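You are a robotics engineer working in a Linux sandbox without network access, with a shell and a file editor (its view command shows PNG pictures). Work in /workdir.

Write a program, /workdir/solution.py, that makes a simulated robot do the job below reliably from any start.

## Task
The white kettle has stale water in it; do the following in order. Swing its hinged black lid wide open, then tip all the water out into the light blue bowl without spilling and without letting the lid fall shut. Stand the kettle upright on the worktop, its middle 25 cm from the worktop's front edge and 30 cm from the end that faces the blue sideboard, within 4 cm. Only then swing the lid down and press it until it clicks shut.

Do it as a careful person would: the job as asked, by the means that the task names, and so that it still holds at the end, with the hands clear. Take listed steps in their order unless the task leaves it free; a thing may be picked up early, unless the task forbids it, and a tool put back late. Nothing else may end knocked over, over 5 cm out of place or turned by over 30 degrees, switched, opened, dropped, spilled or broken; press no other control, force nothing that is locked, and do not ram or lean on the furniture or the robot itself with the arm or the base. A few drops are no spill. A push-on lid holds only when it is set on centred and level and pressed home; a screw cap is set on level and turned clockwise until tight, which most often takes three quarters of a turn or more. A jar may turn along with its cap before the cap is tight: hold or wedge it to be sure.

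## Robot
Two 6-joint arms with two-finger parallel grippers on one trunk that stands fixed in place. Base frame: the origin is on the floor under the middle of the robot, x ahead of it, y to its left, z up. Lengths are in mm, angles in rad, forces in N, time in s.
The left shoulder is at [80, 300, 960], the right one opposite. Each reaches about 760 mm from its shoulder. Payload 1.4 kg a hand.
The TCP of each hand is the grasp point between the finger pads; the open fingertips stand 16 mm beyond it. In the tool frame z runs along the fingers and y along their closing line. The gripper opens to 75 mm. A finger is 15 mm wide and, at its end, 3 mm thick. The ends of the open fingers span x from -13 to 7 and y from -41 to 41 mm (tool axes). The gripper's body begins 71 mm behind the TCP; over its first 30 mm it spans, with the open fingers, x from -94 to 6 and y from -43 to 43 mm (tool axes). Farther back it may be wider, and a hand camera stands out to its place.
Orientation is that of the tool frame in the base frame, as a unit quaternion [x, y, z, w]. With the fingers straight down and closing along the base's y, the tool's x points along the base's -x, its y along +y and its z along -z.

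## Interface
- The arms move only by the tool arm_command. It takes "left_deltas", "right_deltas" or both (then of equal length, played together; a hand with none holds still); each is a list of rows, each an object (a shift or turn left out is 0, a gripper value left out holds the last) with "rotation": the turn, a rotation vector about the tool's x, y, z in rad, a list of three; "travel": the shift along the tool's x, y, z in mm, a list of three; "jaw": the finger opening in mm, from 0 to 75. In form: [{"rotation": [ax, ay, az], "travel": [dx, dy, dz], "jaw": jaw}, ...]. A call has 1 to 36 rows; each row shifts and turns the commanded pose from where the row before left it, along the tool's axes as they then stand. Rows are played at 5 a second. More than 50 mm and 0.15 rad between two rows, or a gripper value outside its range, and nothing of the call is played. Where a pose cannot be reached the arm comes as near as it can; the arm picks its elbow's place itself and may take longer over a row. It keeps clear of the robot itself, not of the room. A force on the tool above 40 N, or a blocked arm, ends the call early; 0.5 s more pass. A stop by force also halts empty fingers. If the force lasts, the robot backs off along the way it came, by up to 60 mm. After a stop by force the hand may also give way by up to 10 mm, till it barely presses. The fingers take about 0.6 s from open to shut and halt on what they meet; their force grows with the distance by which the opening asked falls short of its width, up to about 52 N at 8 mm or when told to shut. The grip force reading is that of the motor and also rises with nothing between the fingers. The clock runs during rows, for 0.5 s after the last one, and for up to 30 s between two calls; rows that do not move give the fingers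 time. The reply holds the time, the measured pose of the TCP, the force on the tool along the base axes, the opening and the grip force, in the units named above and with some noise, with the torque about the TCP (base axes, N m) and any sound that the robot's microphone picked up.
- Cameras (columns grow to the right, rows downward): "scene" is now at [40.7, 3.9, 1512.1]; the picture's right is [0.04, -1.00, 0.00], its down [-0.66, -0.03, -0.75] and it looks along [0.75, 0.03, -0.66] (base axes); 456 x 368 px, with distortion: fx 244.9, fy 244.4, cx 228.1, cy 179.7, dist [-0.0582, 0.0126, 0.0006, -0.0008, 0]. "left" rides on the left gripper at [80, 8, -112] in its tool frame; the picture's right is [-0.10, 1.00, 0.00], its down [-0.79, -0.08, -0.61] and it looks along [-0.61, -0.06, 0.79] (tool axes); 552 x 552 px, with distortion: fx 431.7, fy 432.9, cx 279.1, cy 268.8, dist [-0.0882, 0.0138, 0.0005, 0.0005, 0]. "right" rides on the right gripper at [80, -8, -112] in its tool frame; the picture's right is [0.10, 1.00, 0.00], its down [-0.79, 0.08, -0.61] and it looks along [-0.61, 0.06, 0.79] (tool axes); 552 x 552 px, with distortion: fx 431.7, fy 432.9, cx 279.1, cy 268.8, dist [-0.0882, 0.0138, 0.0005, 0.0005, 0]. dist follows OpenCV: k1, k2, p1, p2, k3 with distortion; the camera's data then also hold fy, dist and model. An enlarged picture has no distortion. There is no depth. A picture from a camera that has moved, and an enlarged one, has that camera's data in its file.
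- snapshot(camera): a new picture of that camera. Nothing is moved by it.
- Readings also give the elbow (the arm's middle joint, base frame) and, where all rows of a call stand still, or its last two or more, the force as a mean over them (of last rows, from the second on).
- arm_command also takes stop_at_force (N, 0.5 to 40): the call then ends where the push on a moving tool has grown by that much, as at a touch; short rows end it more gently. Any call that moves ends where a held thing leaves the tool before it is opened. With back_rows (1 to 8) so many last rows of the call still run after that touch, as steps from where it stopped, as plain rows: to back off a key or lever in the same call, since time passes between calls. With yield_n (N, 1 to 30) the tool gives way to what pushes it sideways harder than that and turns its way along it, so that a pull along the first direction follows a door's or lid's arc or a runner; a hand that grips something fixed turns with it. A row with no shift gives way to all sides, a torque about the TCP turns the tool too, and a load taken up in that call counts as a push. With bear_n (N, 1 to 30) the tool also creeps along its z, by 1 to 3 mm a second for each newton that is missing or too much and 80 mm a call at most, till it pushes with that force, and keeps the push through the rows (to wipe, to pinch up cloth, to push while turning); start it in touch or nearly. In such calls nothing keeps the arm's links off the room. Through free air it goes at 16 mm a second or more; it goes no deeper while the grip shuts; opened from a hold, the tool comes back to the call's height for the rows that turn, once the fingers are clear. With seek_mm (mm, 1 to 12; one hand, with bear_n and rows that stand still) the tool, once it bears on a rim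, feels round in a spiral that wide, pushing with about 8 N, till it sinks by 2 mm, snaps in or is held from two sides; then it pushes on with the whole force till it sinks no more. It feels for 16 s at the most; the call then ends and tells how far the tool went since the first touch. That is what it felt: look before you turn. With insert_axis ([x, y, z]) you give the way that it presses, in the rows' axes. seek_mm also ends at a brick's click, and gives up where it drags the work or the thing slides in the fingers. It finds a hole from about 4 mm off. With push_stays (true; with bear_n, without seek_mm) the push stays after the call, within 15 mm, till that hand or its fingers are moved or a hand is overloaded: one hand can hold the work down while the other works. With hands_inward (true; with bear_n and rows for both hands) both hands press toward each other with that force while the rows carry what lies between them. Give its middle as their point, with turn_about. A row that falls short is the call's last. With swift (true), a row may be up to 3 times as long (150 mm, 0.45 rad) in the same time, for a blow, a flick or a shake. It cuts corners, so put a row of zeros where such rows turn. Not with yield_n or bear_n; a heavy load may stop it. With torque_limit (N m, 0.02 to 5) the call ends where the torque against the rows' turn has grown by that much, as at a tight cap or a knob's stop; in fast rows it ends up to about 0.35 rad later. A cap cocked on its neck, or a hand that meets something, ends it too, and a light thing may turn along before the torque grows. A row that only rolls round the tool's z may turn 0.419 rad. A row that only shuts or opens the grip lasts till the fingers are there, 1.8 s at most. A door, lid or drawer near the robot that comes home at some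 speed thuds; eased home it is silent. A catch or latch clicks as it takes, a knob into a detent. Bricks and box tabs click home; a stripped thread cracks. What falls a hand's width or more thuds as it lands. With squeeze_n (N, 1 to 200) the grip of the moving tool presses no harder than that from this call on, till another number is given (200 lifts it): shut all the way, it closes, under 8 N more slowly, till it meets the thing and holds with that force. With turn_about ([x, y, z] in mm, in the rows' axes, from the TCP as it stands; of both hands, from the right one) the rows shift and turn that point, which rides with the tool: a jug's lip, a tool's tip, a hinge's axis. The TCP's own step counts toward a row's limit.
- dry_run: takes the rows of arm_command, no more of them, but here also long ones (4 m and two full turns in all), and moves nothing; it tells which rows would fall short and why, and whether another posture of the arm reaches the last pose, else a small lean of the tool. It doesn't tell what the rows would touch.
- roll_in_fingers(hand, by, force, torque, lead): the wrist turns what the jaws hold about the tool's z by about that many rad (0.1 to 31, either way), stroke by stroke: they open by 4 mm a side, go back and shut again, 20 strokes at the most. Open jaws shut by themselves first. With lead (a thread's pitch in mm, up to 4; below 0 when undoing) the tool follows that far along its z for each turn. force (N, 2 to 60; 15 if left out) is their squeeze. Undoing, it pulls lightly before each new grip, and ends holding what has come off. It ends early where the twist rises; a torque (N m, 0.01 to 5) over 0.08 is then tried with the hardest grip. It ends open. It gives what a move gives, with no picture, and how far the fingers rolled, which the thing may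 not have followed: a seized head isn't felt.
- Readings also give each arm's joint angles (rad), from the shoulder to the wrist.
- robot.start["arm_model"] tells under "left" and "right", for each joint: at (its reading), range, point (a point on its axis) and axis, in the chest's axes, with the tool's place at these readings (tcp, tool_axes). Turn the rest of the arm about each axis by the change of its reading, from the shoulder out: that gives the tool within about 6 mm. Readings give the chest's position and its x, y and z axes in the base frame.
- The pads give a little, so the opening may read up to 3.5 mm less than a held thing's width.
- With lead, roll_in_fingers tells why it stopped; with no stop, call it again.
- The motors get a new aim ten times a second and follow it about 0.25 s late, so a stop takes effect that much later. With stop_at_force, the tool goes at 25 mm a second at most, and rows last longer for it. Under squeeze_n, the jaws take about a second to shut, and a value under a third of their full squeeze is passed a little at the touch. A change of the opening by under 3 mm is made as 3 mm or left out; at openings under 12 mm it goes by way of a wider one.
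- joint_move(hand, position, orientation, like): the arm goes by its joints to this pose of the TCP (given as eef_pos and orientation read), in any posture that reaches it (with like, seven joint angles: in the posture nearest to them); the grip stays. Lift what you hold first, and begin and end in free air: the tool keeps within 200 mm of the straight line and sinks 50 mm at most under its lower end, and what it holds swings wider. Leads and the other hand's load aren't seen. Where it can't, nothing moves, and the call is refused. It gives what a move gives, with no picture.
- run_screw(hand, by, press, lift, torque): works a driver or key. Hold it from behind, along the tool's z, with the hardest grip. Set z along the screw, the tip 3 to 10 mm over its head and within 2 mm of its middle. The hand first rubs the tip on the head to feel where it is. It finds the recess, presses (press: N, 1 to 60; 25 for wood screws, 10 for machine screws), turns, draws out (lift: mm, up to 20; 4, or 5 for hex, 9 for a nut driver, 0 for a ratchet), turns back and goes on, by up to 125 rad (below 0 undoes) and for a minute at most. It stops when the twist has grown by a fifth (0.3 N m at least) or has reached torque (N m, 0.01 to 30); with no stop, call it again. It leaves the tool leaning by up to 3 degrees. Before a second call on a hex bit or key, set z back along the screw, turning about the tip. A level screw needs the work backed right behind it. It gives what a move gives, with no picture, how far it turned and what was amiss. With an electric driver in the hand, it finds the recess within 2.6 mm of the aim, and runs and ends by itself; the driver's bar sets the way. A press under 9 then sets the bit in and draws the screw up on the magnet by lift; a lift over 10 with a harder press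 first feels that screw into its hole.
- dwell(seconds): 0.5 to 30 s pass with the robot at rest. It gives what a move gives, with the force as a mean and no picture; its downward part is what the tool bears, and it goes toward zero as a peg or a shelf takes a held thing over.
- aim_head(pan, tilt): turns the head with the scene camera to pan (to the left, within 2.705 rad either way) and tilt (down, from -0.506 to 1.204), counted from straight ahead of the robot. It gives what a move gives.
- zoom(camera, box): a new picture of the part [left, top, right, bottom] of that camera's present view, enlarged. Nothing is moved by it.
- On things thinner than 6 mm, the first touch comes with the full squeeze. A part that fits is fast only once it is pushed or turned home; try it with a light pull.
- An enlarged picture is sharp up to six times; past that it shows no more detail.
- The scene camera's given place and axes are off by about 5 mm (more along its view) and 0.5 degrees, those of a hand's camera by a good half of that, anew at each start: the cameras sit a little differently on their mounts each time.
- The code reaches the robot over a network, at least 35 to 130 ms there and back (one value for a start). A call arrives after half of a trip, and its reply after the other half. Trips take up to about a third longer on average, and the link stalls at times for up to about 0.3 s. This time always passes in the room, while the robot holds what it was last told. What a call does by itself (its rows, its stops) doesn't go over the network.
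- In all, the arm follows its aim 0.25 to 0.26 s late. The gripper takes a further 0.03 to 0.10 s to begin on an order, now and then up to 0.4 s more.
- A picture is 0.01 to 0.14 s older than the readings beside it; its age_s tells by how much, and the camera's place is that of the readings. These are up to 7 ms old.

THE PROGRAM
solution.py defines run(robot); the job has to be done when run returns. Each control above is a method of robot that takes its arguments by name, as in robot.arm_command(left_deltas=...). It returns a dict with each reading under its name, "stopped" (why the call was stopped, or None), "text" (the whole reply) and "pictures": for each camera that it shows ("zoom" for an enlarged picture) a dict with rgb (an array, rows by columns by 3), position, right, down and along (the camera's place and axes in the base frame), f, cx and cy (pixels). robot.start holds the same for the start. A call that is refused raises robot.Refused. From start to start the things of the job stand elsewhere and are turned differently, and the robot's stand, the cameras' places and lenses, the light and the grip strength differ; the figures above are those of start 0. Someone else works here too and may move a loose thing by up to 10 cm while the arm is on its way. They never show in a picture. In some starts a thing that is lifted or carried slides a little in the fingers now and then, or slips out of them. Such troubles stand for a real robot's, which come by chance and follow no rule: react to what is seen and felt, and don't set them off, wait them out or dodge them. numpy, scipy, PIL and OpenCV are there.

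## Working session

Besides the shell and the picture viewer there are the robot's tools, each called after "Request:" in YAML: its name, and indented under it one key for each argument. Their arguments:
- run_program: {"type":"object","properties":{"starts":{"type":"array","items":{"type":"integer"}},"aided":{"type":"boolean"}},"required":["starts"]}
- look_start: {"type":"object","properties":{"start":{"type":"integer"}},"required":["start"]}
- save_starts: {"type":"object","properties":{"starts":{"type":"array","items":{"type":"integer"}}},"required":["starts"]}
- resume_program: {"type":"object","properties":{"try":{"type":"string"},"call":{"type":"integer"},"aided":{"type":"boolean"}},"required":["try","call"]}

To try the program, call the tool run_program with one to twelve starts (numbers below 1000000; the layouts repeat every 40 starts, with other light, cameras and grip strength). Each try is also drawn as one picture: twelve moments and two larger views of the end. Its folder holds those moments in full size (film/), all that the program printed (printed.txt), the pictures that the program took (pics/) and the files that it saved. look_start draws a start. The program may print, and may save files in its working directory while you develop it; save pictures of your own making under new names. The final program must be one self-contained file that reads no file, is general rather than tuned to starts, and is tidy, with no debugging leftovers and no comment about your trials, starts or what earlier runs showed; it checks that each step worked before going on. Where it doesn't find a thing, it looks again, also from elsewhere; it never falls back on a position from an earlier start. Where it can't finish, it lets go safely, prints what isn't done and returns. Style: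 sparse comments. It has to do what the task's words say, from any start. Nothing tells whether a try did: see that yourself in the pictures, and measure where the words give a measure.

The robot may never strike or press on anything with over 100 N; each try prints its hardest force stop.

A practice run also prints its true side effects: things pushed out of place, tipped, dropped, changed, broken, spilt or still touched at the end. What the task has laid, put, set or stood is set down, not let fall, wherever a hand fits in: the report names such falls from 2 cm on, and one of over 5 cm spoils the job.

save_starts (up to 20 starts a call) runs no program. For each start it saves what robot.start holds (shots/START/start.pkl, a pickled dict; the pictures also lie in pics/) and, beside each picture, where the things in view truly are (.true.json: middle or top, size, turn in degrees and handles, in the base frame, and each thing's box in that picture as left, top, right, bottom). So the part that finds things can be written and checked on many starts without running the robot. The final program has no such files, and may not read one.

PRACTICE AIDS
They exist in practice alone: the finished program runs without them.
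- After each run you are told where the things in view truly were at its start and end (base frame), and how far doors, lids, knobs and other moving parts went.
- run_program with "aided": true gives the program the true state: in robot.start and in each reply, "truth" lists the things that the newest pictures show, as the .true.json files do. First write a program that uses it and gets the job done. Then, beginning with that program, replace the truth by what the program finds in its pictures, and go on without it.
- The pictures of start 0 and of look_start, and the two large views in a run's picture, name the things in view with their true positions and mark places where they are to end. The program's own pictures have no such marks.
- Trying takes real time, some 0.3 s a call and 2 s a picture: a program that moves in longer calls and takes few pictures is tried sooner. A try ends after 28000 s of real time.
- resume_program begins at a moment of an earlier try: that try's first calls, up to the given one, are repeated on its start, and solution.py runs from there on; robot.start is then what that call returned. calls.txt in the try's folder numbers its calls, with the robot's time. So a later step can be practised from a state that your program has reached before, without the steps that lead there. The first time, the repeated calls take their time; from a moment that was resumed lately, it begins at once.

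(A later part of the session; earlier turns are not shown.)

```bash
cd /workdir && cat src/f_job.py src/z_dev.py
```

```text
# ---------------------------------------------------------------- the job

VIEWS = ((-0.12, 0.72), (0.3, 0.78), (-0.5, 0.78), (0.1, 0.6))
NEAR_GOAL = 19.0
SLIPS = [pose(R, BAR - R @ BAR) for R in [rot(axis, angle * DEG) for axis, angles in
                                          ((Z, (9, -9, 18, -18, 28, -28)), (Y, (-8, -16)), (X, (8, -8, 16, -16)))
                                          for angle in angles]] + [pose(p=-d * Z) for d in (15, 30)]


class Job:
    def __init__(self, robot):
        self.link = Link(robot)
        self.arms = {hand: Arm(self.link, hand) for hand in SIDE}
        self.scene = self.overview = self.view = self.corner = None
        self.emptied = self.latched = False

    # -- looking

    def without_robot(self, pic):
        pic = dict(pic)
        for arm in self.arms.values():
            centres, radii = arm_balls(arm.hand, arm.pose)
            hide(pic, centres, radii + 4)
        return pic

    def turn_head(self, view):
        if view != self.view:
            self.link("aim_head", pan=view[0], tilt=view[1])
        self.view = view
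        self.overview = self.without_robot(self.link("snapshot", camera="scene")["pictures"]["scene"])

    def close_up(self, point, size):
        height, width = self.overview["rgb"].shape[:2]
        depth = (point - self.overview["position"]) @ self.overview["along"]
        half = np.minimum(self.overview["f"] * size / depth * np.array([1.24, 1]), [width / 2, height / 2])
        middle = np.clip(project(self.overview, point), half, [width, height] - half)
        box = np.r_[middle - half, middle + half].round().astype(int).tolist()
        return self.without_robot(self.link("zoom", camera="scene", box=box)["pictures"]["zoom"])

    def places(self):
        return move(self.corner, flat_grid(range(40, 420, 8), range(-950, -30, 8)) - TOP * Z)

    def find_kettle(self):
        for spot in kettle_spots(self.overview, self.places()):
            pic = self.close_up(spot + 140 * Z, 200)
            fits = [fit_kettle(pic, K, lid, [15, 15, 2, 0.005, 0.005, 0.2, 0.25], K[:3, 3])
                    for K, lid in guess_kettle(pic, spot)[:5]]
            K, lid, share = max(fits, key=lambda fit: fit[2])
            if share > 0.5:
                return standing(*K[:2, 3], yaw_of(K)), np.clip(lid, 0, OPEN)
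        return None

    def look(self):
        """Finds the worktop, the bowl and the kettle, if need be with the head turned elsewhere."""
        bowl = kettle = None
        for view in VIEWS:
            self.turn_head(view)
            if self.corner is None:
                corner, score = find_worktop(self.overview)
                if score < 0.3:
                    continue
                self.corner = corner
            if bowl is None:
                place, score = find_bowl(self.overview, self.places())
                bowl = place if score > 0.3 else None
            kettle = kettle or self.find_kettle()
            if bowl is not None and kettle:
                self.scene = Scene(self.corner, bowl, *kettle)
                if view != VIEWS[0]:
                    self.turn_head(VIEWS[0])
                return
        raise Setback("the worktop, the bowl or the upright kettle is not to be seen")

    def watch(self, arm, bowl_too=False):
        """Sees how the kettle sits in the hand, and where the bowl is now."""
        middle = move(arm.kettle, 130 * Z + 20 * X)
        pic = self.close_up((middle + self.scene.bowl + 50 * Z) / 2, 300) if bowl_too else self.close_up(middle, 220)
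        K, tcp, spread = arm.kettle, arm.pose[:3, 3], [7, 7, 7, 0.08, 0.08, 0.08, 0.05]
        fits = [fit_kettle(pic, K, self.scene.lid, spread, tcp, 15)]
        if fits[0][2] < 0.55:
            fits += [fit_kettle(pic, K @ slip, self.scene.lid, spread, tcp, 15) for slip in SLIPS]
        K, _, share = max(fits, key=lambda fit: fit[2])
        if share > 0.4:
            arm.grasp = np.linalg.inv(K) @ arm.pose
            arm.load_at = weight_in(arm.grasp)
        if bowl_too:
            hide(pic, move(arm.kettle, KETTLE_BALLS[:, :3]), KETTLE_BALLS[:, 3] + 14)
            near = flat_grid(*(np.arange(-150, 151, 8) + c for c in self.scene.bowl[:2]))
            place, score = find_bowl(pic, near)
            if score > 0.25:
                self.scene.bowl = place

    # -- taking and leaving

    def travel(self, arm, T, jaw=None):
        for stage in self.scene.plan_travel(arm.hand, arm.aim, T) if self.scene else [T]:
            arm.glide(by_joints(arm.hand, arm.aim, stage), pace=1.6, jaw=jaw, trim=np.zeros(6))

    def take(self, arm, grasp, on_lid, opening, squeeze):
        """Closes in by the hand's camera and grips; gives the kettle's pose and lid angle as the arm reads them."""
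        K, lid = self.scene.kettle, self.scene.lid

        def target(distance):
            return backed(K @ swing(lid * on_lid) @ grasp, distance)

        self.travel(arm, target(STAND_OFFS[0]), jaw=75)
        for distance, shift, turn, search in zip(STAND_OFFS, (9, 4), (0.05, 0.02), (51, 12)):
            if distance < STAND_OFFS[0]:
                arm.go(target(distance))
            pic = dict(self.link("snapshot", camera=arm.hand)["pictures"][arm.hand])
            hide_fingers(pic, arm.pose, arm.read("gripper_width"))
            K, lid, share = fit_kettle(pic, K, lid, [shift] * 3 + [turn] * 3 + [0.01], arm.pose[:3, 3], search)
            if share < 0.4:
                raise Setback("the kettle is no longer where it was seen")
        arm.go(target(STAND_OFFS[1] - 40), jaw=opening, pace=0.7)
        arm.go(target(0), pace=0.4, trim=arm.corrected(0.9)[1])
        if gap(arm.pose, arm.aim)[0] > 12:
            raise Setback("the fingers met something on their way in")
        arm.jaws(0, squeeze_n=squeeze)
        if not arm.holds():
            raise Setback("the fingers missed their hold")
        return K, lid

    def withdraw(self, arm):
        """Stands down what the hand carries, lets go and parks the arm out of the view."""
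        if gap(arm.aim, arm.park)[0] < 1:
            return
        if arm.grasp is not None and arm.holds():
            self.stand_down(arm, self.scene.plan_set_down(arm.hand, arm.grasp))
        if arm.read("gripper_width") < 38:
            arm.let_go(50)
        if arm.aim[2, 2] < -0.9:
            arm.go(pose(pointing(0, 70 * DEG), arm_foot(arm.hand) + (190, -30 * SIDE[arm.hand], 90)), pace=2)
        elif arm.aim[0, 3] > 380:
            arm.go(backed(arm.aim, 100))
        self.travel(arm, arm.park)
        arm.step()

    def take_up(self, arm, grasp):
        self.take(arm, grasp, False, 55, 200)
        K = self.scene.kettle
        arm.grasp = np.linalg.inv(K) @ arm.aim
        arm.load_at = weight_in(arm.grasp)
        arm.bear(straight(arm.aim, shifted(arm.aim, LOW / 2 * Z)), load=0.85 if self.emptied else 1.0)
        self.bring(arm, shifted(K, LOW * Z), pace=0.2)
        self.watch(arm)

    def bring(self, arm, K, pace=1.0):
        """Moves the held kettle straight to a pose."""
        self.steer(arm, lambda start: straight(start, K), pace)

    def steer(self, arm, path, pace):
        """Moves the held kettle along path(its present pose), taking off the miss on the way."""
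        curve = path(arm.aim @ np.linalg.inv(arm.grasp))
        arm.bear(lambda u: curve(u) @ arm.grasp, pace)

    def stand_down(self, arm, K):
        """Brings the held kettle over a stand, above the bowl if it is high, and lowers it onto it."""
        if arm.kettle[2, 3] > TOP + 2.5 * LOW:
            now = arm.kettle
            self.bring(arm, pose(rot(Z, yaw_of(K)), (*now[:2, 3], max(now[2, 3], TOP + HIGH))) if tilt_of(now) > 30 * DEG else now)
            self.bring(arm, self.scene.over(arm.hand, K, arm.grasp))
        for height in (LOW + 10, LOW / 2):
            self.watch(arm)
            self.bring(arm, shifted(K, height * Z), pace=0.6)
        arm.bear(straight(arm.aim, shifted(K, -2 * Z) @ arm.grasp), pace=0.5, load=0.0)
        self.scene.kettle = K
        arm.let_go(55)

    # -- the steps

    def twist(self, hand, grasp, route):
        """One stroke that turns and slides the kettle on the worktop, held by its knob."""
        arm = self.arms[hand]
        K, _ = self.take(arm, grasp, True, 45, 200)
        top, held = move(K, KNOB[2] * Z), arm.aim
        steps = np.c_[route[:, :3, 3] - route[0, :3, 3], np.unwrap([yaw_of(T) for T in route]) - yaw_of(route[0])]

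        def stroke(u):
            *shift, turn = (np.interp(u, np.linspace(0, 1, len(steps)), column) for column in steps.T)
            return pose(rot(Z, turn), top + shift - rot(Z, turn) @ top) @ held

        arm.glide(stroke, pace=0.8)
        self.scene.kettle = route[-1]
        arm.let_go(45)

    def carry(self, *stands):
        hand, grasp, K = self.scene.plan_carry(*stands)
        self.take_up(self.arms[hand], grasp)
        self.stand_down(self.arms[hand], K)

    def make_ready(self):
        """Turns or moves the kettle till its lid and its handle are in easy reach."""
        stroke = self.scene.lid < 8 * DEG and self.scene.plan_twist()
        if stroke:
            self.twist(*stroke)
        else:
            self.carry(*self.scene.handier_stands())

    def swing_lid(self, to):
        """Takes the lid by its knob and swings it; gives the arm, still holding, and its pose by lid angle."""
        marks = self.scene.lid_marks(self.scene.kettle)
        hand, grasp, _ = LID_GRASPS[np.argmax(marks)]
        arm = self.arms[hand]
        K, lid = self.take(arm, grasp, True, 42, 25)
        arm.clicked = False
        arm.glide(lambda u: K @ swing(lid + (to - lid) * u) @ grasp, pace=0.8)
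        if not arm.holds():
            raise Setback("the knob has slipped from the fingers")
        self.scene.lid = np.clip(to, 0, OPEN)
        return arm

    def open_lid(self):
        self.swing_lid(OPEN + 3 * DEG).let_go(45)

    def shut_lid(self):
        arm = self.swing_lid(2 * DEG)
        arm.load_at = np.zeros(3)
        for press in (0.3, 0.5):
            arm.go(arm.aim, load=-press)
            if arm.clicked:
                break
        self.latched = arm.clicked
        arm.let_go(45)
        if not self.latched:
            raise Setback("the lid did not click")

    def pour(self):
        arm, scene = self.arms["right"], self.scene
        self.take_up(arm, POUR_GRASP)
        self.bring(arm, scene.over("right", scene.kettle, arm.grasp))
        self.turn_head(self.view)
        hide(self.overview, move(arm.kettle, KETTLE_BALLS[:, :3]), KETTLE_BALLS[:, 3] + 14)
        place, score = find_bowl(self.overview, self.places())
        if score > 0.3:
            scene.bowl = place
        self.watch(arm)
        (heading, lean, aside, last), _ = scene.plan_pour(arm.grasp)

        def tip(start, end, pace):
            def path(K):
                first = pouring(scene.bowl, heading, lean, aside, start)
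                return lambda u: blend(K, first, min(3 * u, 1)) @ np.linalg.inv(first) @ pouring(
                    scene.bowl, heading, lean, aside, start + (end - start) * u)
            self.steer(arm, path, pace)

        self.bring(arm, pouring(scene.bowl, heading, lean, aside, TILTS[0]))
        tilts = np.r_[TILTS[0], np.array([42, 60, 72, 82, 90, 97, 103]) * DEG, last]
        for start, end in zip(tilts, tilts[1:]):
            self.watch(arm, bowl_too=start < 65 * DEG)
            tip(start, end, 0.7 if end < 65 * DEG else 0.3)
        time.sleep(4)
        self.watch(arm)
        self.emptied = tilt_of(arm.kettle) > 101 * DEG
        tip(last, 70 * DEG, 0.6)
        tip(70 * DEG, TILTS[0], 0.8)
        self.watch(arm)
        self.stand_down(arm, scene.plan_set_down("right", arm.grasp))

    def next_step(self):
        """The step that is due by what was last seen, or None when all is done."""
        scene = self.scene
        if not self.emptied:
            if scene.ready_mark(scene.kettle) < 0.35:
                return self.make_ready
            return self.open_lid if scene.lid < OPEN - 7 * DEG else self.pour
        if self.latched and scene.lid < 8 * DEG and scene.off_goal() < 30:
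            return None
        if scene.off_goal() > NEAR_GOAL or scene.lid_marks(scene.kettle).max() < 0:
            return lambda: self.carry(*scene.goal_stands())
        return self.shut_lid


def run(robot):
    job, setbacks = Job(robot), 0
    for _ in range(24):
        try:
            for arm in job.arms.values():
                job.withdraw(arm)
            if setbacks > 7:
                break
            job.look()
            step = job.next_step()
            if step is None:
                print("Done: the kettle is empty, stands on its place, and its lid has clicked shut.")
                return
            step()
        except Setback as setback:
            setbacks += 1
            print(f"Setback: {setback}.")
    print("Not done:", "standing the kettle on its place and shutting the lid." if job.emptied else
          "emptying the kettle, standing it on its place and shutting the lid.")


# ---------------------------------------------------------------- development logging
import pickle, traceback
np.set_printoptions(precision=2, suppress=True, linewidth=200)
DEV = dict(truth={}, fits=[], job=None, moves=[])
def _trueK():
    tr = DEV['truth']
    if 'kettle' not in tr or 'kettle lid' not in tr: return None
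    k = tr['kettle']; l = tr['kettle lid']
    if k['tilt'] == 0 and k['centre'][2] < 1010:
        R = rot(Z, np.radians(k['yaw'])); c = (np.array(k['centre']) - 28 * R[:, 0] + np.array(l['pivot']) - 58 * R[:, 0]) / 2; c[2] = 910
        return pose(R, c)
    A = np.array([[28, 0, 98.], [58, 0, 199], [58, 100, 199], [121.7, 0, 113]]); B = np.array([k['centre'], l['pivot'], np.array(l['pivot']) + 100 * unit(np.array(l['axis'])), k['handles'][0]], float)
    R = Rotation.align_vectors(B - B.mean(0), A - A.mean(0))[0].as_matrix()
    return pose(R, B.mean(0) - R @ A.mean(0))
def _k(K): return f"({K[0,3]:.0f},{K[1,3]:.0f},{K[2,3]-TOP:.0f} y{yaw_of(K)/DEG:.0f} t{tilt_of(K)/DEG:.0f})"
def _e(A, B, p): return f"{(move(A,p)-move(B,p)).round().astype(int)}{np.degrees(Rotation.from_matrix(A[:3,:3]@B[:3,:3].T).as_rotvec()).round().astype(int)}"
_call = Link.__call__
def _link(self, control, **a):
    r = _call(self, control, **a); DEV['n'] = DEV.get('n', 0) + 1
    for t in r.get('truth', []): DEV['truth'][t['name']] = t
    if control in ('arm_command', 'joint_move'):
        h = a.get('hand') or ('left' if 'left_deltas' in a else 'right'); arm = DEV['job'].arms[h]
        extra = [l for l in r['text'].split('\n') if not l.startswith(('left_', 'right_', 'chest', 'head', 'clock', 'left joints', 'right joints', 'stops so'))]
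        cmd = arm.bent() if control == 'joint_move' else arm.command; lag = gap(arm.pose, cmd)[0]
        DEV['moves'].append(dict(h=h, aim=arm.aim, cmd=cmd, pose=arm.pose, load=arm.load, load_at=arm.load_at, F=r[h + '_force'], stop=r['stopped']))
        if control == 'joint_move' and 'true' not in extra and DEV['truth'] and arm.grasp is not None:
            K = _trueK(); G = np.linalg.inv(K) @ arm.pose; z = G[:3, 2]; g = -K[2, :3]
            extra.append(f"| z{K[2,3]-TOP:.0f} t{tilt_of(K)/DEG:.0f} ln{np.degrees(np.arctan2(g[1],-g[0])):.0f} lid{DEV['truth']['kettle lid']['now']} b{np.degrees(np.arctan2(z[1],z[0]))%360-90:.0f} p{-np.degrees(np.arcsin(z[2])):.0f}")
        print(f"   #{DEV['n']} t{r['clock']:.0f} {h[0]} {len(a.get(h + '_deltas', []))}r p{arm.pose[:3,3].round().astype(int)} e{_e(arm.pose, arm.aim, np.zeros(3))} ld{arm.load:.2f} lag{lag:.0f} F{np.round(r[h+'_force']).astype(int)} w{r[h+'_gripper_width']}", *[x[:200] for x in extra])
    return r
Link.__call__ = _link
_fit = fit_kettle
def fit_kettle(pic, K0, lid0, spread, about, search=0):
    F = _fit(pic, K0, lid0, spread, about, search); K, lid, share = F[:3]
    rec = dict(K0=K0, lid0=lid0, spread=spread, about=about, search=search, K=K, lid=lid, share=share, lid_share=F[3])
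    if not DEV['fits'] or DEV['fits'][-1]['src'] is not pic['rgb']:
        small = {k: v for k, v in pic.items() if k not in ('rgb', 'hidden')}
        DEV['fits'].append(dict(src=pic['rgb'], pic=small, png=cv2.imencode('.jpg', pic['rgb'], [1, 96])[1], hidden=np.packbits(pic['hidden']), true=_trueK(), truth=dict(DEV['truth']), n=DEV['n'], tries=[]))
    DEV['fits'][-1]['tries'].append(rec)
    if search in (51, 12): print(f"  hand fit share {share:.2f} moved {_e(K, K0, KNOB)} lid {lid/DEG:.0f}")
    return F
for _name in ('find_worktop', 'find_bowl'):
    def _w(*a, _f=globals()[_name], _name=_name):
        r = _f(*a); p = r[0] if r[0].ndim == 1 else r[0][:3, 3]
        print(f"  {_name} {p[:2].round()} score {r[1]:.2f}", DEV['truth'].get('bowl', {}).get('centre', '') if _name == 'find_bowl' else round(yaw_of(r[0]) / DEG, 1)); return r
    globals()[_name] = _w
def _after(name, self, a):
    T = _trueK(); lid = DEV['truth'].get('kettle lid', {}).get('now')
    shares = sorted((round(float(t['share']), 2) for t in DEV['fits'][-1]['tries']), reverse=True)[:3] if DEV['fits'] else ''
    if name == 'look':
        s = self.scene; print(f"LOOK K{_k(s.kettle)} lid {s.lid/DEG:.0f} shares {shares} goal {s.goal[:2].round()} off {s.off_goal():.0f} ready {s.ready_mark(s.kettle):.2f}", f"| true {_k(T)} lid {lid}" if T is not None else '')
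    if name == 'watch':
        arm = a[0]; t = DEV['fits'][-1]['tries']; K = arm.kettle
        print(f"  watch K{_k(K)} lip-bowl {(move(K,LIP)-self.scene.bowl).round()} shares {shares} moved {_e(K, t[0]['K0'], LIP)}", f"| true {_k(T)} err {_e(K, T, LIP)} lid {lid}" if T is not None else '')
for _name in ('look', 'watch', 'twist', 'carry', 'open_lid', 'shut_lid', 'pour', 'stand_down', 'take_up'):
    def _w(self, *a, _f=getattr(Job, _name), _name=_name, **k):
        if _name not in ('look', 'watch'): print(_name.upper(), *[_k(x) for x in a if isinstance(x, np.ndarray) and x.shape == (4, 4) and _name == 'stand_down'], (a[0] + _k(a[2][-1])) if _name == 'twist' else '')
        r = _f(self, *a, **k); _after(_name, self, a); return r
    setattr(Job, _name, _w)
_plan_pour = Scene.plan_pour
def _pp(self, g):
    r = _plan_pour(self, g); print('  plan_pour', r[0] / [DEG, DEG, 1, DEG], round(r[1], 2)); return r
Scene.plan_pour = _pp
_init = Job.__init__
def _i(self, robot):
    _init(self, robot); DEV['job'] = self
Job.__init__ = _i
_run = run
def run(robot):
    try: _run(robot)
    except Exception: traceback.print_exc()
    for f in DEV['fits']: f.pop('src')
    pickle.dump(dict(fits=DEV['fits'], moves=DEV['moves']), open('log.pkl', 'wb'))
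```

```bash
cd /workdir && cat /tmp/t2.py; echo ------; cat /tmp/h5.py; echo ------; cat dev/lib.py; echo -----; cat dev/mkexp.py; echo ----; cat dev/fits.py; ls runs; ls dev
```

```text
exec(open('/workdir/dev/lib.py').read())
L=pickle.load(open('/workdir/dev/layouts.pkl','rb'))
fix={2:450,3:450,8:450,20:450,25:450,28:450,31:450,33:450,36:450,38:400}
def show(K): return f"({K[0,3]:.0f},{K[1,3]:.0f},{yaw_of(K)/DEG:.0f})"
def way(sc,h,A,B,g):
    Ks=samples(straight(A,B)); return min(sc.room(move(Ks,KETTLE_BALLS[:,:3]),KETTLE_BALLS[:,3],False).min(),sc.arm_mark(h,Ks@g,weight_in(g)).min())
for s,l in L.items():
    W=pose(p=(430 if l['W'][0,3]<455 else 480, fix.get(s,round((l['W'][1,3]-5)/50)*50),TOP))
    sc=Scene(W,np.r_[l['B'][:2],TOP],l['K'],0.0); t0=time.time(); out=f"{s} K{show(sc.kettle)} B{l['B'][:2]} g{sc.goal[:2]} |"
    for i in range(5):
        m=sc.ready_mark(sc.kettle)
        if m>0.35: break
        p=sc.plan_twist()
        if p: h,g,route=p; sc.kettle=route[-1]; out+=f" {h[0]}{len(route)}->{show(sc.kettle)} c{sc.stand_mark(route).min():.1f}"
        else: h,g,K=sc.plan_carry(*sc.handier_stands()); out+=f" CARRY {h[0]}{show(K)} w{way(sc,h,shifted(sc.kettle,LOW*Z),shifted(K,LOW*Z),g):.1f}"; sc.kettle=K
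    out+=f" ready {m:.1f} lid#{np.argmax(sc.lid_marks(sc.kettle))} |"; sc.lid=OPEN
    g=POUR_GRASP; o,m=sc.plan_pour(g); H=sc.over('right',sc.kettle,g); P=pouring(sc.bowl,*o[:3],TILTS[0])
    out+=f" w{way(sc,'right',shifted(sc.kettle,LOW*Z),H,g):.1f} w{way(sc,'right',H,P,g):.1f} pour {o[0]/DEG:.0f} {o[1]/DEG:.0f} {o[2]:.0f} {o[3]/DEG:.0f} m{m:.2f} |"
    sc.kettle=sc.plan_set_down('right',g); H=sc.over('right',sc.kettle,g)
    out+=f" w{way(sc,'right',P,H,g):.1f} w{way(sc,'right',shifted(sc.kettle,LOW*Z),H,g):.1f} down {show(sc.kettle)} off {sc.off_goal():.0f} m{sc.lift_mark('right',sc.kettle,g):.1f}"
    if sc.off_goal()>19:
        h,g,K=sc.plan_carry(*sc.goal_stands()); w=way(sc,h,shifted(sc.kettle,LOW*Z),shifted(K,LOW*Z),g); sc.kettle=K; out+=f" {h[0]} {show(K)} off {sc.off_goal():.0f} w{w:.1f}"
    print(out,f"lid {sc.lid_marks(sc.kettle).max():.1f} t{time.time()-t0:.1f}")
------
exec(open('/workdir/dev/lib.py').read())
S=pickle.load(open('/tmp/set.pkl','rb'))
for f in S:
    t=f['tries'][0]
    if t['search'] not in (0,15): continue
    tl=f['truth']['kettle lid']['now']; K=max(f['tries'],key=lambda t:t['share'])['K']
    if t['search']==0: Fs=[fit_kettle(f['P'],K,l,[15,15,2,0.005,0.005,0.2,0.01],K[:3,3]) for l in (0,OPEN)]
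    else: Fs=[fit_kettle(f['P'],f['true'],l,t['spread'],t['about'],15) for l in (0,OPEN)]
    print(f['run'],f['i'],t['search'],'true',tl,'tilt',round(tilt_of(f['true'])/DEG),' shut %.2f %.2f  open %.2f %.2f'%(Fs[0].share,Fs[0].lid_share,Fs[1].share,Fs[1].lid_share))
------
import pickle,sys,json,glob,os
for f in sorted(glob.glob('/workdir/src/[a-y]_*.py')): exec(compile(open(f).read(),f,'exec'))
np.set_printoptions(precision=3,suppress=True,linewidth=200)
def sheet(ims,cols,w=456,out='/workdir/view/a.png'):
    ims=[cv2.resize(i,(w,int(i.shape[0]*w/i.shape[1])),interpolation=cv2.INTER_AREA if i.shape[1]>w else cv2.INTER_CUBIC) for i in ims]
    while len(ims)%cols: ims.append(ims[0]*0)
    rows=[]
    for r in range(len(ims)//cols):
        g=ims[r*cols:r*cols+cols]; h=max(i.shape[0] for i in g)
        rows.append(np.hstack([np.pad(i,((0,h-i.shape[0]),(0,0),(0,0))) for i in g]))
    cv2.imwrite(out,np.vstack(rows))
def trueK(tr):
    tr=tr if isinstance(tr,dict) else {t['name']:t for t in tr}
    k=tr['kettle']; l=tr['kettle lid']
    if k['tilt']==0 and k['centre'][2]<1010:
        R=rot(Z,np.radians(k['yaw'])); c=(np.array(k['centre'])-28*R[:,0]+np.array(l['pivot'])-58*R[:,0])/2; c[2]=910
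        return pose(R,c)
    A=np.array([[28,0,98.],[58,0,199],[58,100,199],[121.7,0,113]]); B=np.array([k['centre'],l['pivot'],np.array(l['pivot'])+100*unit(np.array(l['axis'])),k['handles'][0]],float)
    R=Rotation.align_vectors(B-B.mean(0),A-A.mean(0))[0].as_matrix()
    return pose(R,B.mean(0)-R@A.mean(0))
def canvas(pic,sc=2,tag=''):
    im=(255*(pic['rgb'][:,:,::-1]/255.)**0.7).astype(np.uint8)
    if 'hidden' in pic: im[pic['hidden'],2]=np.minimum(255,im[pic['hidden'],2].astype(int)+60)
    im=cv2.resize(im,None,fx=sc,fy=sc,interpolation=cv2.INTER_CUBIC); cv2.putText(im,str(tag),(5,25),0,.4*sc,(0,0,255),2); return im
def dots(im,pic,pts,col=(0,255,0)):
    sc=im.shape[1]/pic['rgb'].shape[1]
    for u,v in project(pic,pts):
        if abs(u)<2000 and abs(v)<2000: cv2.circle(im,(int(((u+.5)*sc-.5)*8),int(((v+.5)*sc-.5)*8)),10,col,-1,cv2.LINE_AA,3)
    return im
def draw(im,pic,K,lid,col=(0,255,0)):
    return dots(im,pic,move(K,np.vstack([outline(K,lid,pic['position'])[0],[LIP]])),col)
def readT(r,h): return pose(Rotation.from_quat(r[h+'_orientation']).as_matrix(),r[h+'_eef_pos'])
def shots():
    for s in range(40):
        if not os.path.exists(f'/workdir/shots/{s}/start.pkl'): continue
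        t=json.load(open(f'/workdir/shots/{s}/pics/000_scene.true.json'))
        if isinstance(t,dict): t=t.get('things',t)
        yield s,pickle.load(open(f'/workdir/shots/{s}/start.pkl','rb')),{x['name']:x for x in t}
-----
"""mkexp.py RUN CALL EXPFILE : solution.py = src + state of the arms at that call + experiment"""
import sys,re,pickle,glob,numpy as np
run,call,exp=sys.argv[1],int(sys.argv[2]),sys.argv[3]
L=pickle.load(open(run+'/log.pkl','rb'))
nums=[int(m) for m in re.findall(r'^   #(\d+) ',open(run+'/printed.txt').read(),re.M)]
st={}
for n,m in zip(nums,L['moves']):
    if n<=call: st[m['h']]={k:np.array(m[k]).tolist() for k in ('aim','cmd','load','load_at')}
src=''.join(open(f).read() for f in sorted(glob.glob('/workdir/src/[a-z]_*.py')))
src+=f'''
STATE={st!r}
def resumed(robot):
    job=Job(robot); DEV['n']={call}
    for t in robot.start.get('truth',[]): DEV['truth'][t['name']]=t
    for h,s in STATE.items():
        a=job.arms[h]; a.aim,a.command,a.load,a.load_at=np.array(s['aim']),np.array(s['cmd']),s['load'],np.array(s['load_at'])
        a.trim=inverse(h,a.command)[0]-inverse(h,a.aim)[0]+a.load*sag(h,a.aim,a.load_at)
    job.turn_head(VIEWS[0]) if False else None
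    job.view=VIEWS[0]; job.turn_head(VIEWS[0])
    return job
def lidinfo(arm=None):
    K=_trueK(); g=-K[2,:3]; a=82*DEG; out=f"TRUE tilt {{tilt_of(K)/DEG:.0f}} lean {{np.degrees(np.arctan2(g[1],-g[0])):.0f}} tau {{-g[0]*np.sin(a)-g[2]*np.cos(a):.3f}} lid {{DEV['truth']['kettle lid']['now']}}"
    if arm: z=(np.linalg.inv(K)@arm.pose)[:3,2]; out+=f" beta {{np.degrees(np.arctan2(z[1],z[0]))%360-90:.1f}} pitch {{-np.degrees(np.arcsin(z[2])):.1f}}"
    print(out); return DEV['truth']['kettle lid']['now']
'''+open(exp).read().replace('def run(','def _run(')
open('/workdir/solution.py','w').write(src)
----
exec(open('/workdir/dev/lib.py').read())
def load(run):
    L=pickle.load(open(run+'/log.pkl','rb'))
    for f in L['fits']:
        p=dict(f['pic']); p['rgb']=cv2.imdecode(f['png'],1); h,w=p['rgb'].shape[:2]; p['hidden']=np.unpackbits(f['hidden'])[:h*w].reshape(h,w)>0; f['P']=p
    return L
if __name__=='__main__':
    ims=[]
    for a in sys.argv[3:]:
        run,idx=a.split(':'); L=load(glob.glob('/workdir/runs/'+run+'*')[0])
        for i in idx.split(','):
            f=L['fits'][int(i)]; t=max(f['tries'],key=lambda t:t['share'])
            im=canvas(f['P'],2,f"{run} {i} n{f['n']} {t['share']:.2f} lid{t['lid']/DEG:.0f}"); draw(im,f['P'],t['K'],t['lid']); ims.append(im)
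            print(run,i,f['n'],[(round(t['share'],2),round(t['lid0']/DEG),round(t['lid']/DEG),round(yaw_of(t['K'])/DEG)) for t in f['tries']],f['truth'].get('kettle lid',{}).get('now'))
    sheet(ims,int(sys.argv[1]),int(sys.argv[2]))
003_start1
004_start1
005_start11
005_start14
005_start18
005_start5
006_start21
007_start21
008_start21
009_start21
010_start21
011_start21
012_start21
013_start21
014_start0
014_start17
015_start21
016_start21
017_start21
018_start21
019_start21
020_start21
021_start0
021_start13
021_start63
021_start7
022_start13
023_start0
024_start13
calib.py
dbg.py
exp1.py
exp10.py
exp11.py
exp12.py
exp13.py
exp14.py
exp15.py
exp16.py
exp2.py
exp3.py
exp4.py
exp5.py
exp6.py
exp7.py
exp8.py
exp9.py
fits.py
kin.py
layouts.pkl
lib.py
mkexp.py
mkset.py
mot.py
mot2.py
rect.py
shape.py
show.py
vis.py
```

View /workdir/start0/pics/000_scene.png

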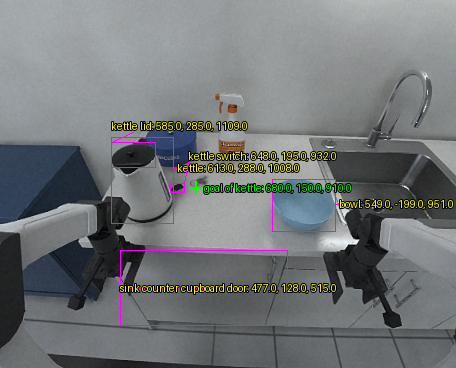

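```bash
cd /workdir && for i in 14 15 16; do echo "== $i"; cat dev/exp$i.py; done; python3 /tmp/t2.py
```

```text
== 14
BETA,PITCH,DEPTH,HEIGHT=30,8,42,120
def _grasp(b,p,d,h):
    R=pointing((90+b)*DEG,p*DEG); return pose(R,np.array([122.5,0,h])+d*R[:,2])
def run(robot):
    job=resumed(robot); job.look(); arm,scene=job.arms['right'],job.scene
    g=_grasp(BETA,PITCH,DEPTH,HEIGHT)
    global STAND_OFFS
    STAND_OFFS=(125+28,65+28)
    K,lid=job.take(arm,g,False,48,200)
    print('grip',arm.read('grip_force'))
    job.link('snapshot',camera='right')
    K=scene.kettle
    arm.grasp=np.linalg.inv(K)@arm.aim; arm.load_at=weight_in(arm.grasp)
    arm.bear(straight(arm.aim,shifted(arm.aim,LOW/2*Z)),load=1.0)
    job.bring(arm,shifted(K,LOW*Z),pace=0.3); job.watch(arm)
    job.bring(arm,scene.over('right',K,arm.grasp)); job.watch(arm); lidinfo(arm); time.sleep(15); job.watch(arm); lidinfo(arm)
    job.link('snapshot',camera='right')
    bowl=np.array([620,-100,940.])
    P=lambda ln,th: pouring(bowl,85*DEG,ln*DEG,0,th*DEG)
    job.bring(arm,P(0,20)); job.watch(arm)
    for ln,th in ((20,45),(30,65),(40,65),(50,65),(60,65)):
        job.bring(arm,P(ln,th),pace=0.8); lidinfo(arm); time.sleep(10); job.watch(arm); lidinfo(arm)
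    job.link('snapshot',camera='right')
== 15
def run(robot):
    job=resumed(robot); arm=job.arms['left']
    job.link('snapshot',camera='left')
    job.close_up(np.array([587,256,1135.]),90)
    arm.jaws(26); job.link('snapshot',camera='left')
    job.close_up(np.array([587,256,1135.]),90)
    print(arm.pose, arm.link.reading['left_joint angles'])
== 16
def run(robot):
    job=resumed(robot); arm=job.arms['left']; T0=arm.aim
    K=standing(652,66,-119*DEG); K=shifted(K,T0[:3,3]-move(K,KNOB)); grasp=np.linalg.inv(K)@T0; a=0
    def lid():
        job.close_up(np.array([640,60,1150.]),200); return DEV['truth']['kettle lid']['now']
    for to in (85,80,76,68,55,35,15):
        arm.glide(lambda u: K@swing((a+(to-a)*u)*DEG)@grasp,pace=0.6); a=to
        h=lid(); arm.jaws(45); x=lid(); time.sleep(6); y=lid(); print('to',to,'held',h,'released',x,'later',y)
        if abs(y-h)>8: break
        arm.jaws(0,squeeze_n=25)
0 K(585,284,7) B[549.0, -199.0] g[680. 150.] | l49->(585,254,-90) c1.5 ready 1.0 lid#0 | w0.8 w0.8 pour 92 0 0 109 m0.80 | w0.8 w0.8 down (670,158,-100) off 13 m1.0 lid 1.0 t2.5
1 K(589,268,-88) B[545.0, -112.0] g[680. 150.] | ready 0.6 lid#0 | w0.6 w0.8 pour 92 0 0 109 m0.80 | w0.7 w0.7 down (676,158,-100) off 8 m0.8 lid 1.0 t0.8
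2 K(623,92,-160) B[709.0, -234.0] g[730. 150.] | l49->(623,92,-120) c2.1 ready 1.0 lid#0 | w1.4 w1.3 pour 78 10 22 105 m0.80 | w0.8 w0.8 down (690,130,-110) off 56 m1.0 l (729,163,-110) off 6 w1.0 lid 0.9 t2.6
3 K(642,130,47) B[781.0, -139.0] g[730. 150.] | l26->(642,130,-40) c1.4 l49->(642,130,-120) c1.9 ready 1.0 lid#0 | w0.8 w0.8 pour 85 20 22 105 m0.47 | w0.8 w0.8 down (690,130,-110) off 56 m1.0 l (729,163,-110) off 6 w1.0 lid 0.9 t2.6
4 K(597,71,17) B[545.0, -221.0] g[680. 150.] | l36->(597,71,-83) c1.3 ready 0.6 lid#4 | w0.7 w1.3 pour 70 0 0 109 m0.80 | w0.8 w0.8 down (670,158,-100) off 13 m1.0 lid 1.0 t1.4
5 K(626,122,-180) B[661.0, -86.0] g[680. 150.] | l49->(626,122,-120) c1.4 ready 1.0 lid#0 | w0.8 w0.8 pour 92 10 0 105 m0.80 | w1.0 w0.7 down (676,164,-100) off 6 m0.7 lid 1.0 t1.4
7 K(584,231,-73) B[639.0, -210.0] g[680. 150.] | ready 0.8 lid#0 | w0.7 w0.7 pour 85 0 22 109 m0.80 | w0.8 w0.8 down (670,158,-100) off 13 m1.0 lid 1.0 t0.4
8 K(649,181,80) B[654.0, -160.0] g[730. 150.] | l25->(649,181,-10) c1.3 l49->(649,181,-100) c1.3 ready 1.0 lid#0 | w0.9 w0.9 pour 85 5 22 109 m0.80 | w0.8 w0.8 down (690,130,-110) off 56 m1.0 l (729,163,-110) off 6 w1.0 lid 0.9 t2.6
9 K(623,-10,156) B[673.0, -303.0] g[680.  50.] | r24->(623,-10,-169) c1.8 l49->(623,-10,-130) c1.9 ready 1.0 lid#0 | w1.9 w1.3 pour 70 5 22 109 m0.75 | w0.7 w0.7 down (685,63,-110) off 0 m1.7 lid 0.9 t2.3
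10 K(716,110,-174) B[585.0, -252.0] g[730. 150.] | CARRY l(686,110,-120) w1.1 ready 1.0 lid#0 | w0.8 w0.8 pour 70 0 0 109 m0.80 | w0.8 w0.8 down (690,130,-110) off 56 m1.0 l (729,163,-110) off 6 w1.0 lid 0.9 t2.3
11 K(511,66,-54) B[547.0, -226.0] g[680. 150.] | l49->(541,66,-120) c0.8 ready 1.0 lid#0 | w2.6 w1.3 pour 70 0 0 109 m0.80 | w0.8 w0.8 down (670,158,-100) off 13 m1.0 lid 1.0 t1.3
12 K(586,135,-145) B[564.0, -171.0] g[680. 150.] | l49->(586,135,-120) c2.3 ready 1.0 lid#0 | w1.3 w1.3 pour 92 0 0 109 m0.80 | w0.8 w0.8 down (670,158,-100) off 13 m1.0 lid 1.0 t1.4
13 K(632,70,162) B[721.0, -295.0] g[680.  50.] | l49->(632,70,-120) c1.7 ready 1.0 lid#0 | w1.5 w0.9 pour 78 10 22 105 m0.80 | w0.7 w0.7 down (685,63,-110) off 0 m1.7 lid 0.9 t1.4
14 K(534,247,-3) B[660.0, -111.0] g[680. 150.] | l40->(534,247,-90) c1.3 ready 1.0 lid#0 | w0.7 w0.7 pour 92 5 22 109 m0.70 | w0.8 w0.8 down (670,158,-100) off 13 m1.0 lid 1.0 t2.2
15 K(636,236,-169) B[629.0, -177.0] g[680. 150.] | l49->(606,206,-110) c1.6 ready 1.0 lid#0 | w0.7 w0.7 pour 85 5 0 109 m0.80 | w0.8 w0.8 down (670,158,-100) off 13 m1.0 lid 1.0 t2.1
16 K(566,163,130) B[643.0, -137.0] g[680. 150.] | l13->(566,163,160) c1.9 r14->(566,163,-176) c1.9 l49->(566,163,-110) c1.9 ready 1.0 lid#0 | w1.4 w0.9 pour 92 5 0 109 m0.74 | w0.8 w0.8 down (670,158,-100) off 13 m1.0 lid 1.0 t3.5
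17 K(555,146,47) B[544.0, -205.0] g[680. 150.] | l28->(555,146,-41) c1.7 l49->(555,146,-110) c1.7 ready 1.0 lid#0 | w1.8 w1.3 pour 92 0 0 109 m0.80 | w0.8 w0.8 down (670,158,-100) off 13 m1.0 lid 1.0 t2.3
18 K(585,62,86) B[731.0, -218.0] g[680.  50.] | l21->(585,62,150) c1.8 l49->(585,62,-120) c2.3 ready 1.0 lid#0 | w2.2 w1.0 pour 78 15 0 105 m0.73 | w0.7 w0.7 down (685,63,-110) off 0 m1.7 lid 0.9 t2.3
19 K(635,137,-174) B[561.0, -128.0] g[680. 100.] | l49->(635,137,-120) c1.6 ready 1.0 lid#0 | w0.7 w0.7 pour 92 0 0 109 m0.80 | w1.0 w0.8 down (687,112,-120) off 0 m1.1 lid 1.0 t1.4
20 K(662,121,62) B[740.0, -222.0] g[730. 150.] | l23->(662,121,-21) c1.1 l49->(662,121,-120) c1.2 ready 1.0 lid#0 | w0.7 w0.7 pour 78 15 22 105 m0.73 | w0.8 w0.8 down (690,130,-110) off 56 m1.0 l (729,163,-110) off 6 w1.0 lid 0.9 t2.6
21 K(564,102,-110) B[534.0, -206.0] g[680. 100.] | ready 1.0 lid#0 | w2.2 w1.3 pour 92 0 0 109 m0.80 | w0.7 w0.7 down (682,114,-100) off 0 m1.4 lid 0.9 t0.4
22 K(615,178,-8) B[662.0, -234.0] g[680.  50.] | l40->(615,178,-99) c1.0 ready 1.0 lid#0 | w0.8 w0.8 pour 78 5 22 109 m0.80 | w0.7 w0.7 down (685,63,-110) off 0 m1.7 lid 0.9 t1.4
23 K(541,183,-75) B[666.0, -234.0] g[680.  50.] | ready 1.0 lid#0 | w1.3 w1.3 pour 78 5 22 109 m0.80 | w0.7 w0.7 down (685,63,-110) off 0 m1.7 lid 0.9 t0.5
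24 K(501,12,43) B[551.0, -278.0] g[680. 100.] | l28->(517,12,-49) c0.6 l49->(517,12,-120) c0.9 ready 1.0 lid#0 | w2.9 w1.3 pour 63 0 0 109 m0.80 | w0.7 w0.7 down (682,114,-100) off 0 m1.4 lid 0.9 t2.3
25 K(700,166,-178) B[722.0, -153.0] g[730. 150.] | l49->(670,136,-120) c1.4 ready 1.0 lid#0 | w0.9 w0.9 pour 85 15 0 105 m0.70 | w0.8 w0.8 down (690,130,-110) off 56 m1.0 l (729,163,-110) off 6 w1.0 lid 0.9 t1.6
26 K(561,152,126) B[594.0, -155.0] g[680. 150.] | l14->(561,152,160) c1.8 l49->(561,152,-110) c1.8 ready 1.0 lid#0 | w1.7 w1.1 pour 92 0 0 109 m0.80 | w0.8 w0.8 down (670,158,-100) off 13 m1.0 lid 1.0 t2.3
27 K(571,-31,75) B[762.0, -255.0] g[730. 100.] | r27->(571,-31,164) c1.0 l49->(571,-31,-120) c1.0 ready 1.0 lid#0 | w2.9 w1.0 pour 78 15 22 105 m0.69 | w1.0 w0.7 down (723,101,-110) off 17 m0.7 lid 0.7 t2.3
28 K(648,199,-73) B[687.0, -232.0] g[730. 150.] | l49->(618,199,-110) c2.0 ready 1.0 lid#0 | w1.0 w1.0 pour 70 10 22 109 m0.77 | w0.8 w0.8 down (690,130,-110) off 56 m1.0 l (729,163,-110) off 6 w1.0 lid 0.9 t1.9
29 K(527,135,-13) B[636.0, -117.0] g[680. 150.] | l49->(527,135,-110) c1.1 ready 1.0 lid#0 | w2.3 w1.1 pour 92 5 0 109 m0.80 | w0.8 w0.8 down (670,158,-100) off 13 m1.0 lid 1.0 t1.4
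30 K(608,152,-134) B[566.0, -222.0] g[680. 150.] | l49->(608,152,-120) c2.2 ready 1.0 lid#0 | w0.8 w0.8 pour 70 0 0 109 m0.80 | w0.8 w0.8 down (670,158,-100) off 13 m1.0 lid 1.0 t1.4
31 K(639,95,-72) B[582.0, -182.0] g[730. 150.] | l49->(639,95,-120) c2.1 ready 1.0 lid#0 | w1.0 w1.0 pour 92 0 0 109 m0.80 | w0.8 w0.8 down (690,130,-110) off 56 m1.0 l (729,163,-110) off 6 w1.0 lid 0.9 t1.7
32 K(608,102,-163) B[623.0, -221.0] g[730. 100.] | l49->(608,102,-120) c1.8 ready 1.0 lid#0 | w1.5 w0.8 pour 85 0 0 109 m0.80 | w0.8 w0.7 down (723,101,-110) off 17 m0.7 lid 0.7 t1.3
33 K(649,95,9) B[652.0, -195.0] g[730. 150.] | l36->(649,95,-85) c1.3 l49->(649,95,-120) c2.3 ready 1.0 lid#0 | w0.9 w0.9 pour 85 5 0 109 m0.80 | w0.8 w0.8 down (690,130,-110) off 56 m1.0 l (729,163,-110) off 6 w1.0 lid 0.9 t2.6
34 K(637,181,174) B[589.0, -136.0] g[680. 150.] | l49->(637,181,-110) c1.6 ready 1.0 lid#0 | w0.7 w0.7 pour 92 0 0 109 m0.80 | w0.8 w0.8 down (670,158,-100) off 13 m1.0 lid 1.0 t1.3
35 K(622,41,36) B[766.0, -221.0] g[730. 100.] | l28->(622,41,-52) c1.8 l49->(622,41,-120) c2.0 ready 1.0 lid#0 | w2.0 w1.3 pour 78 15 33 105 m0.62 | w1.0 w0.7 down (723,101,-110) off 17 m0.7 lid 0.7 t2.3
36 K(654,112,136) B[774.0, -199.0] g[730. 150.] | l16->(654,112,56) c1.4 l25->(654,112,-32) c1.2 l49->(654,112,-120) c1.5 ready 1.0 lid#0 | w0.8 w0.7 pour 85 15 42 105 m0.66 | w0.7 w0.8 down (690,130,-110) off 56 m1.0 l (729,163,-110) off 6 w1.0 lid 0.9 t3.6
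37 K(560,126,123) B[537.0, -143.0] g[680. 150.] | r28->(560,126,-171) c1.8 l49->(560,126,-120) c1.8 ready 1.0 lid#0 | w1.7 w1.3 pour 92 0 0 109 m0.80 | w0.8 w0.8 down (670,158,-100) off 13 m1.0 lid 1.0 t2.3
38 K(639,109,111) B[749.0, -238.0] g[730. 100.] | l19->(639,109,24) c1.6 l30->(639,109,-63) c1.5 l49->(639,109,-120) c2.4 ready 1.0 lid#0 | w0.8 w0.8 pour 78 15 22 105 m0.71 | w1.0 w0.7 down (723,101,-110) off 17 m0.7 lid 0.7 t3.2
39 K(641,197,129) B[627.0, -245.0] g[680.  50.] | l19->(641,197,43) c0.7 l31->(641,197,-46) c0.6 l49->(641,197,-100) c1.2 ready 1.0 lid#0 | w0.8 w0.8 pour 78 0 22 109 m0.80 | w0.7 w0.7 down (685,63,-110) off 0 m1.7 lid 0.9 t3.3
```

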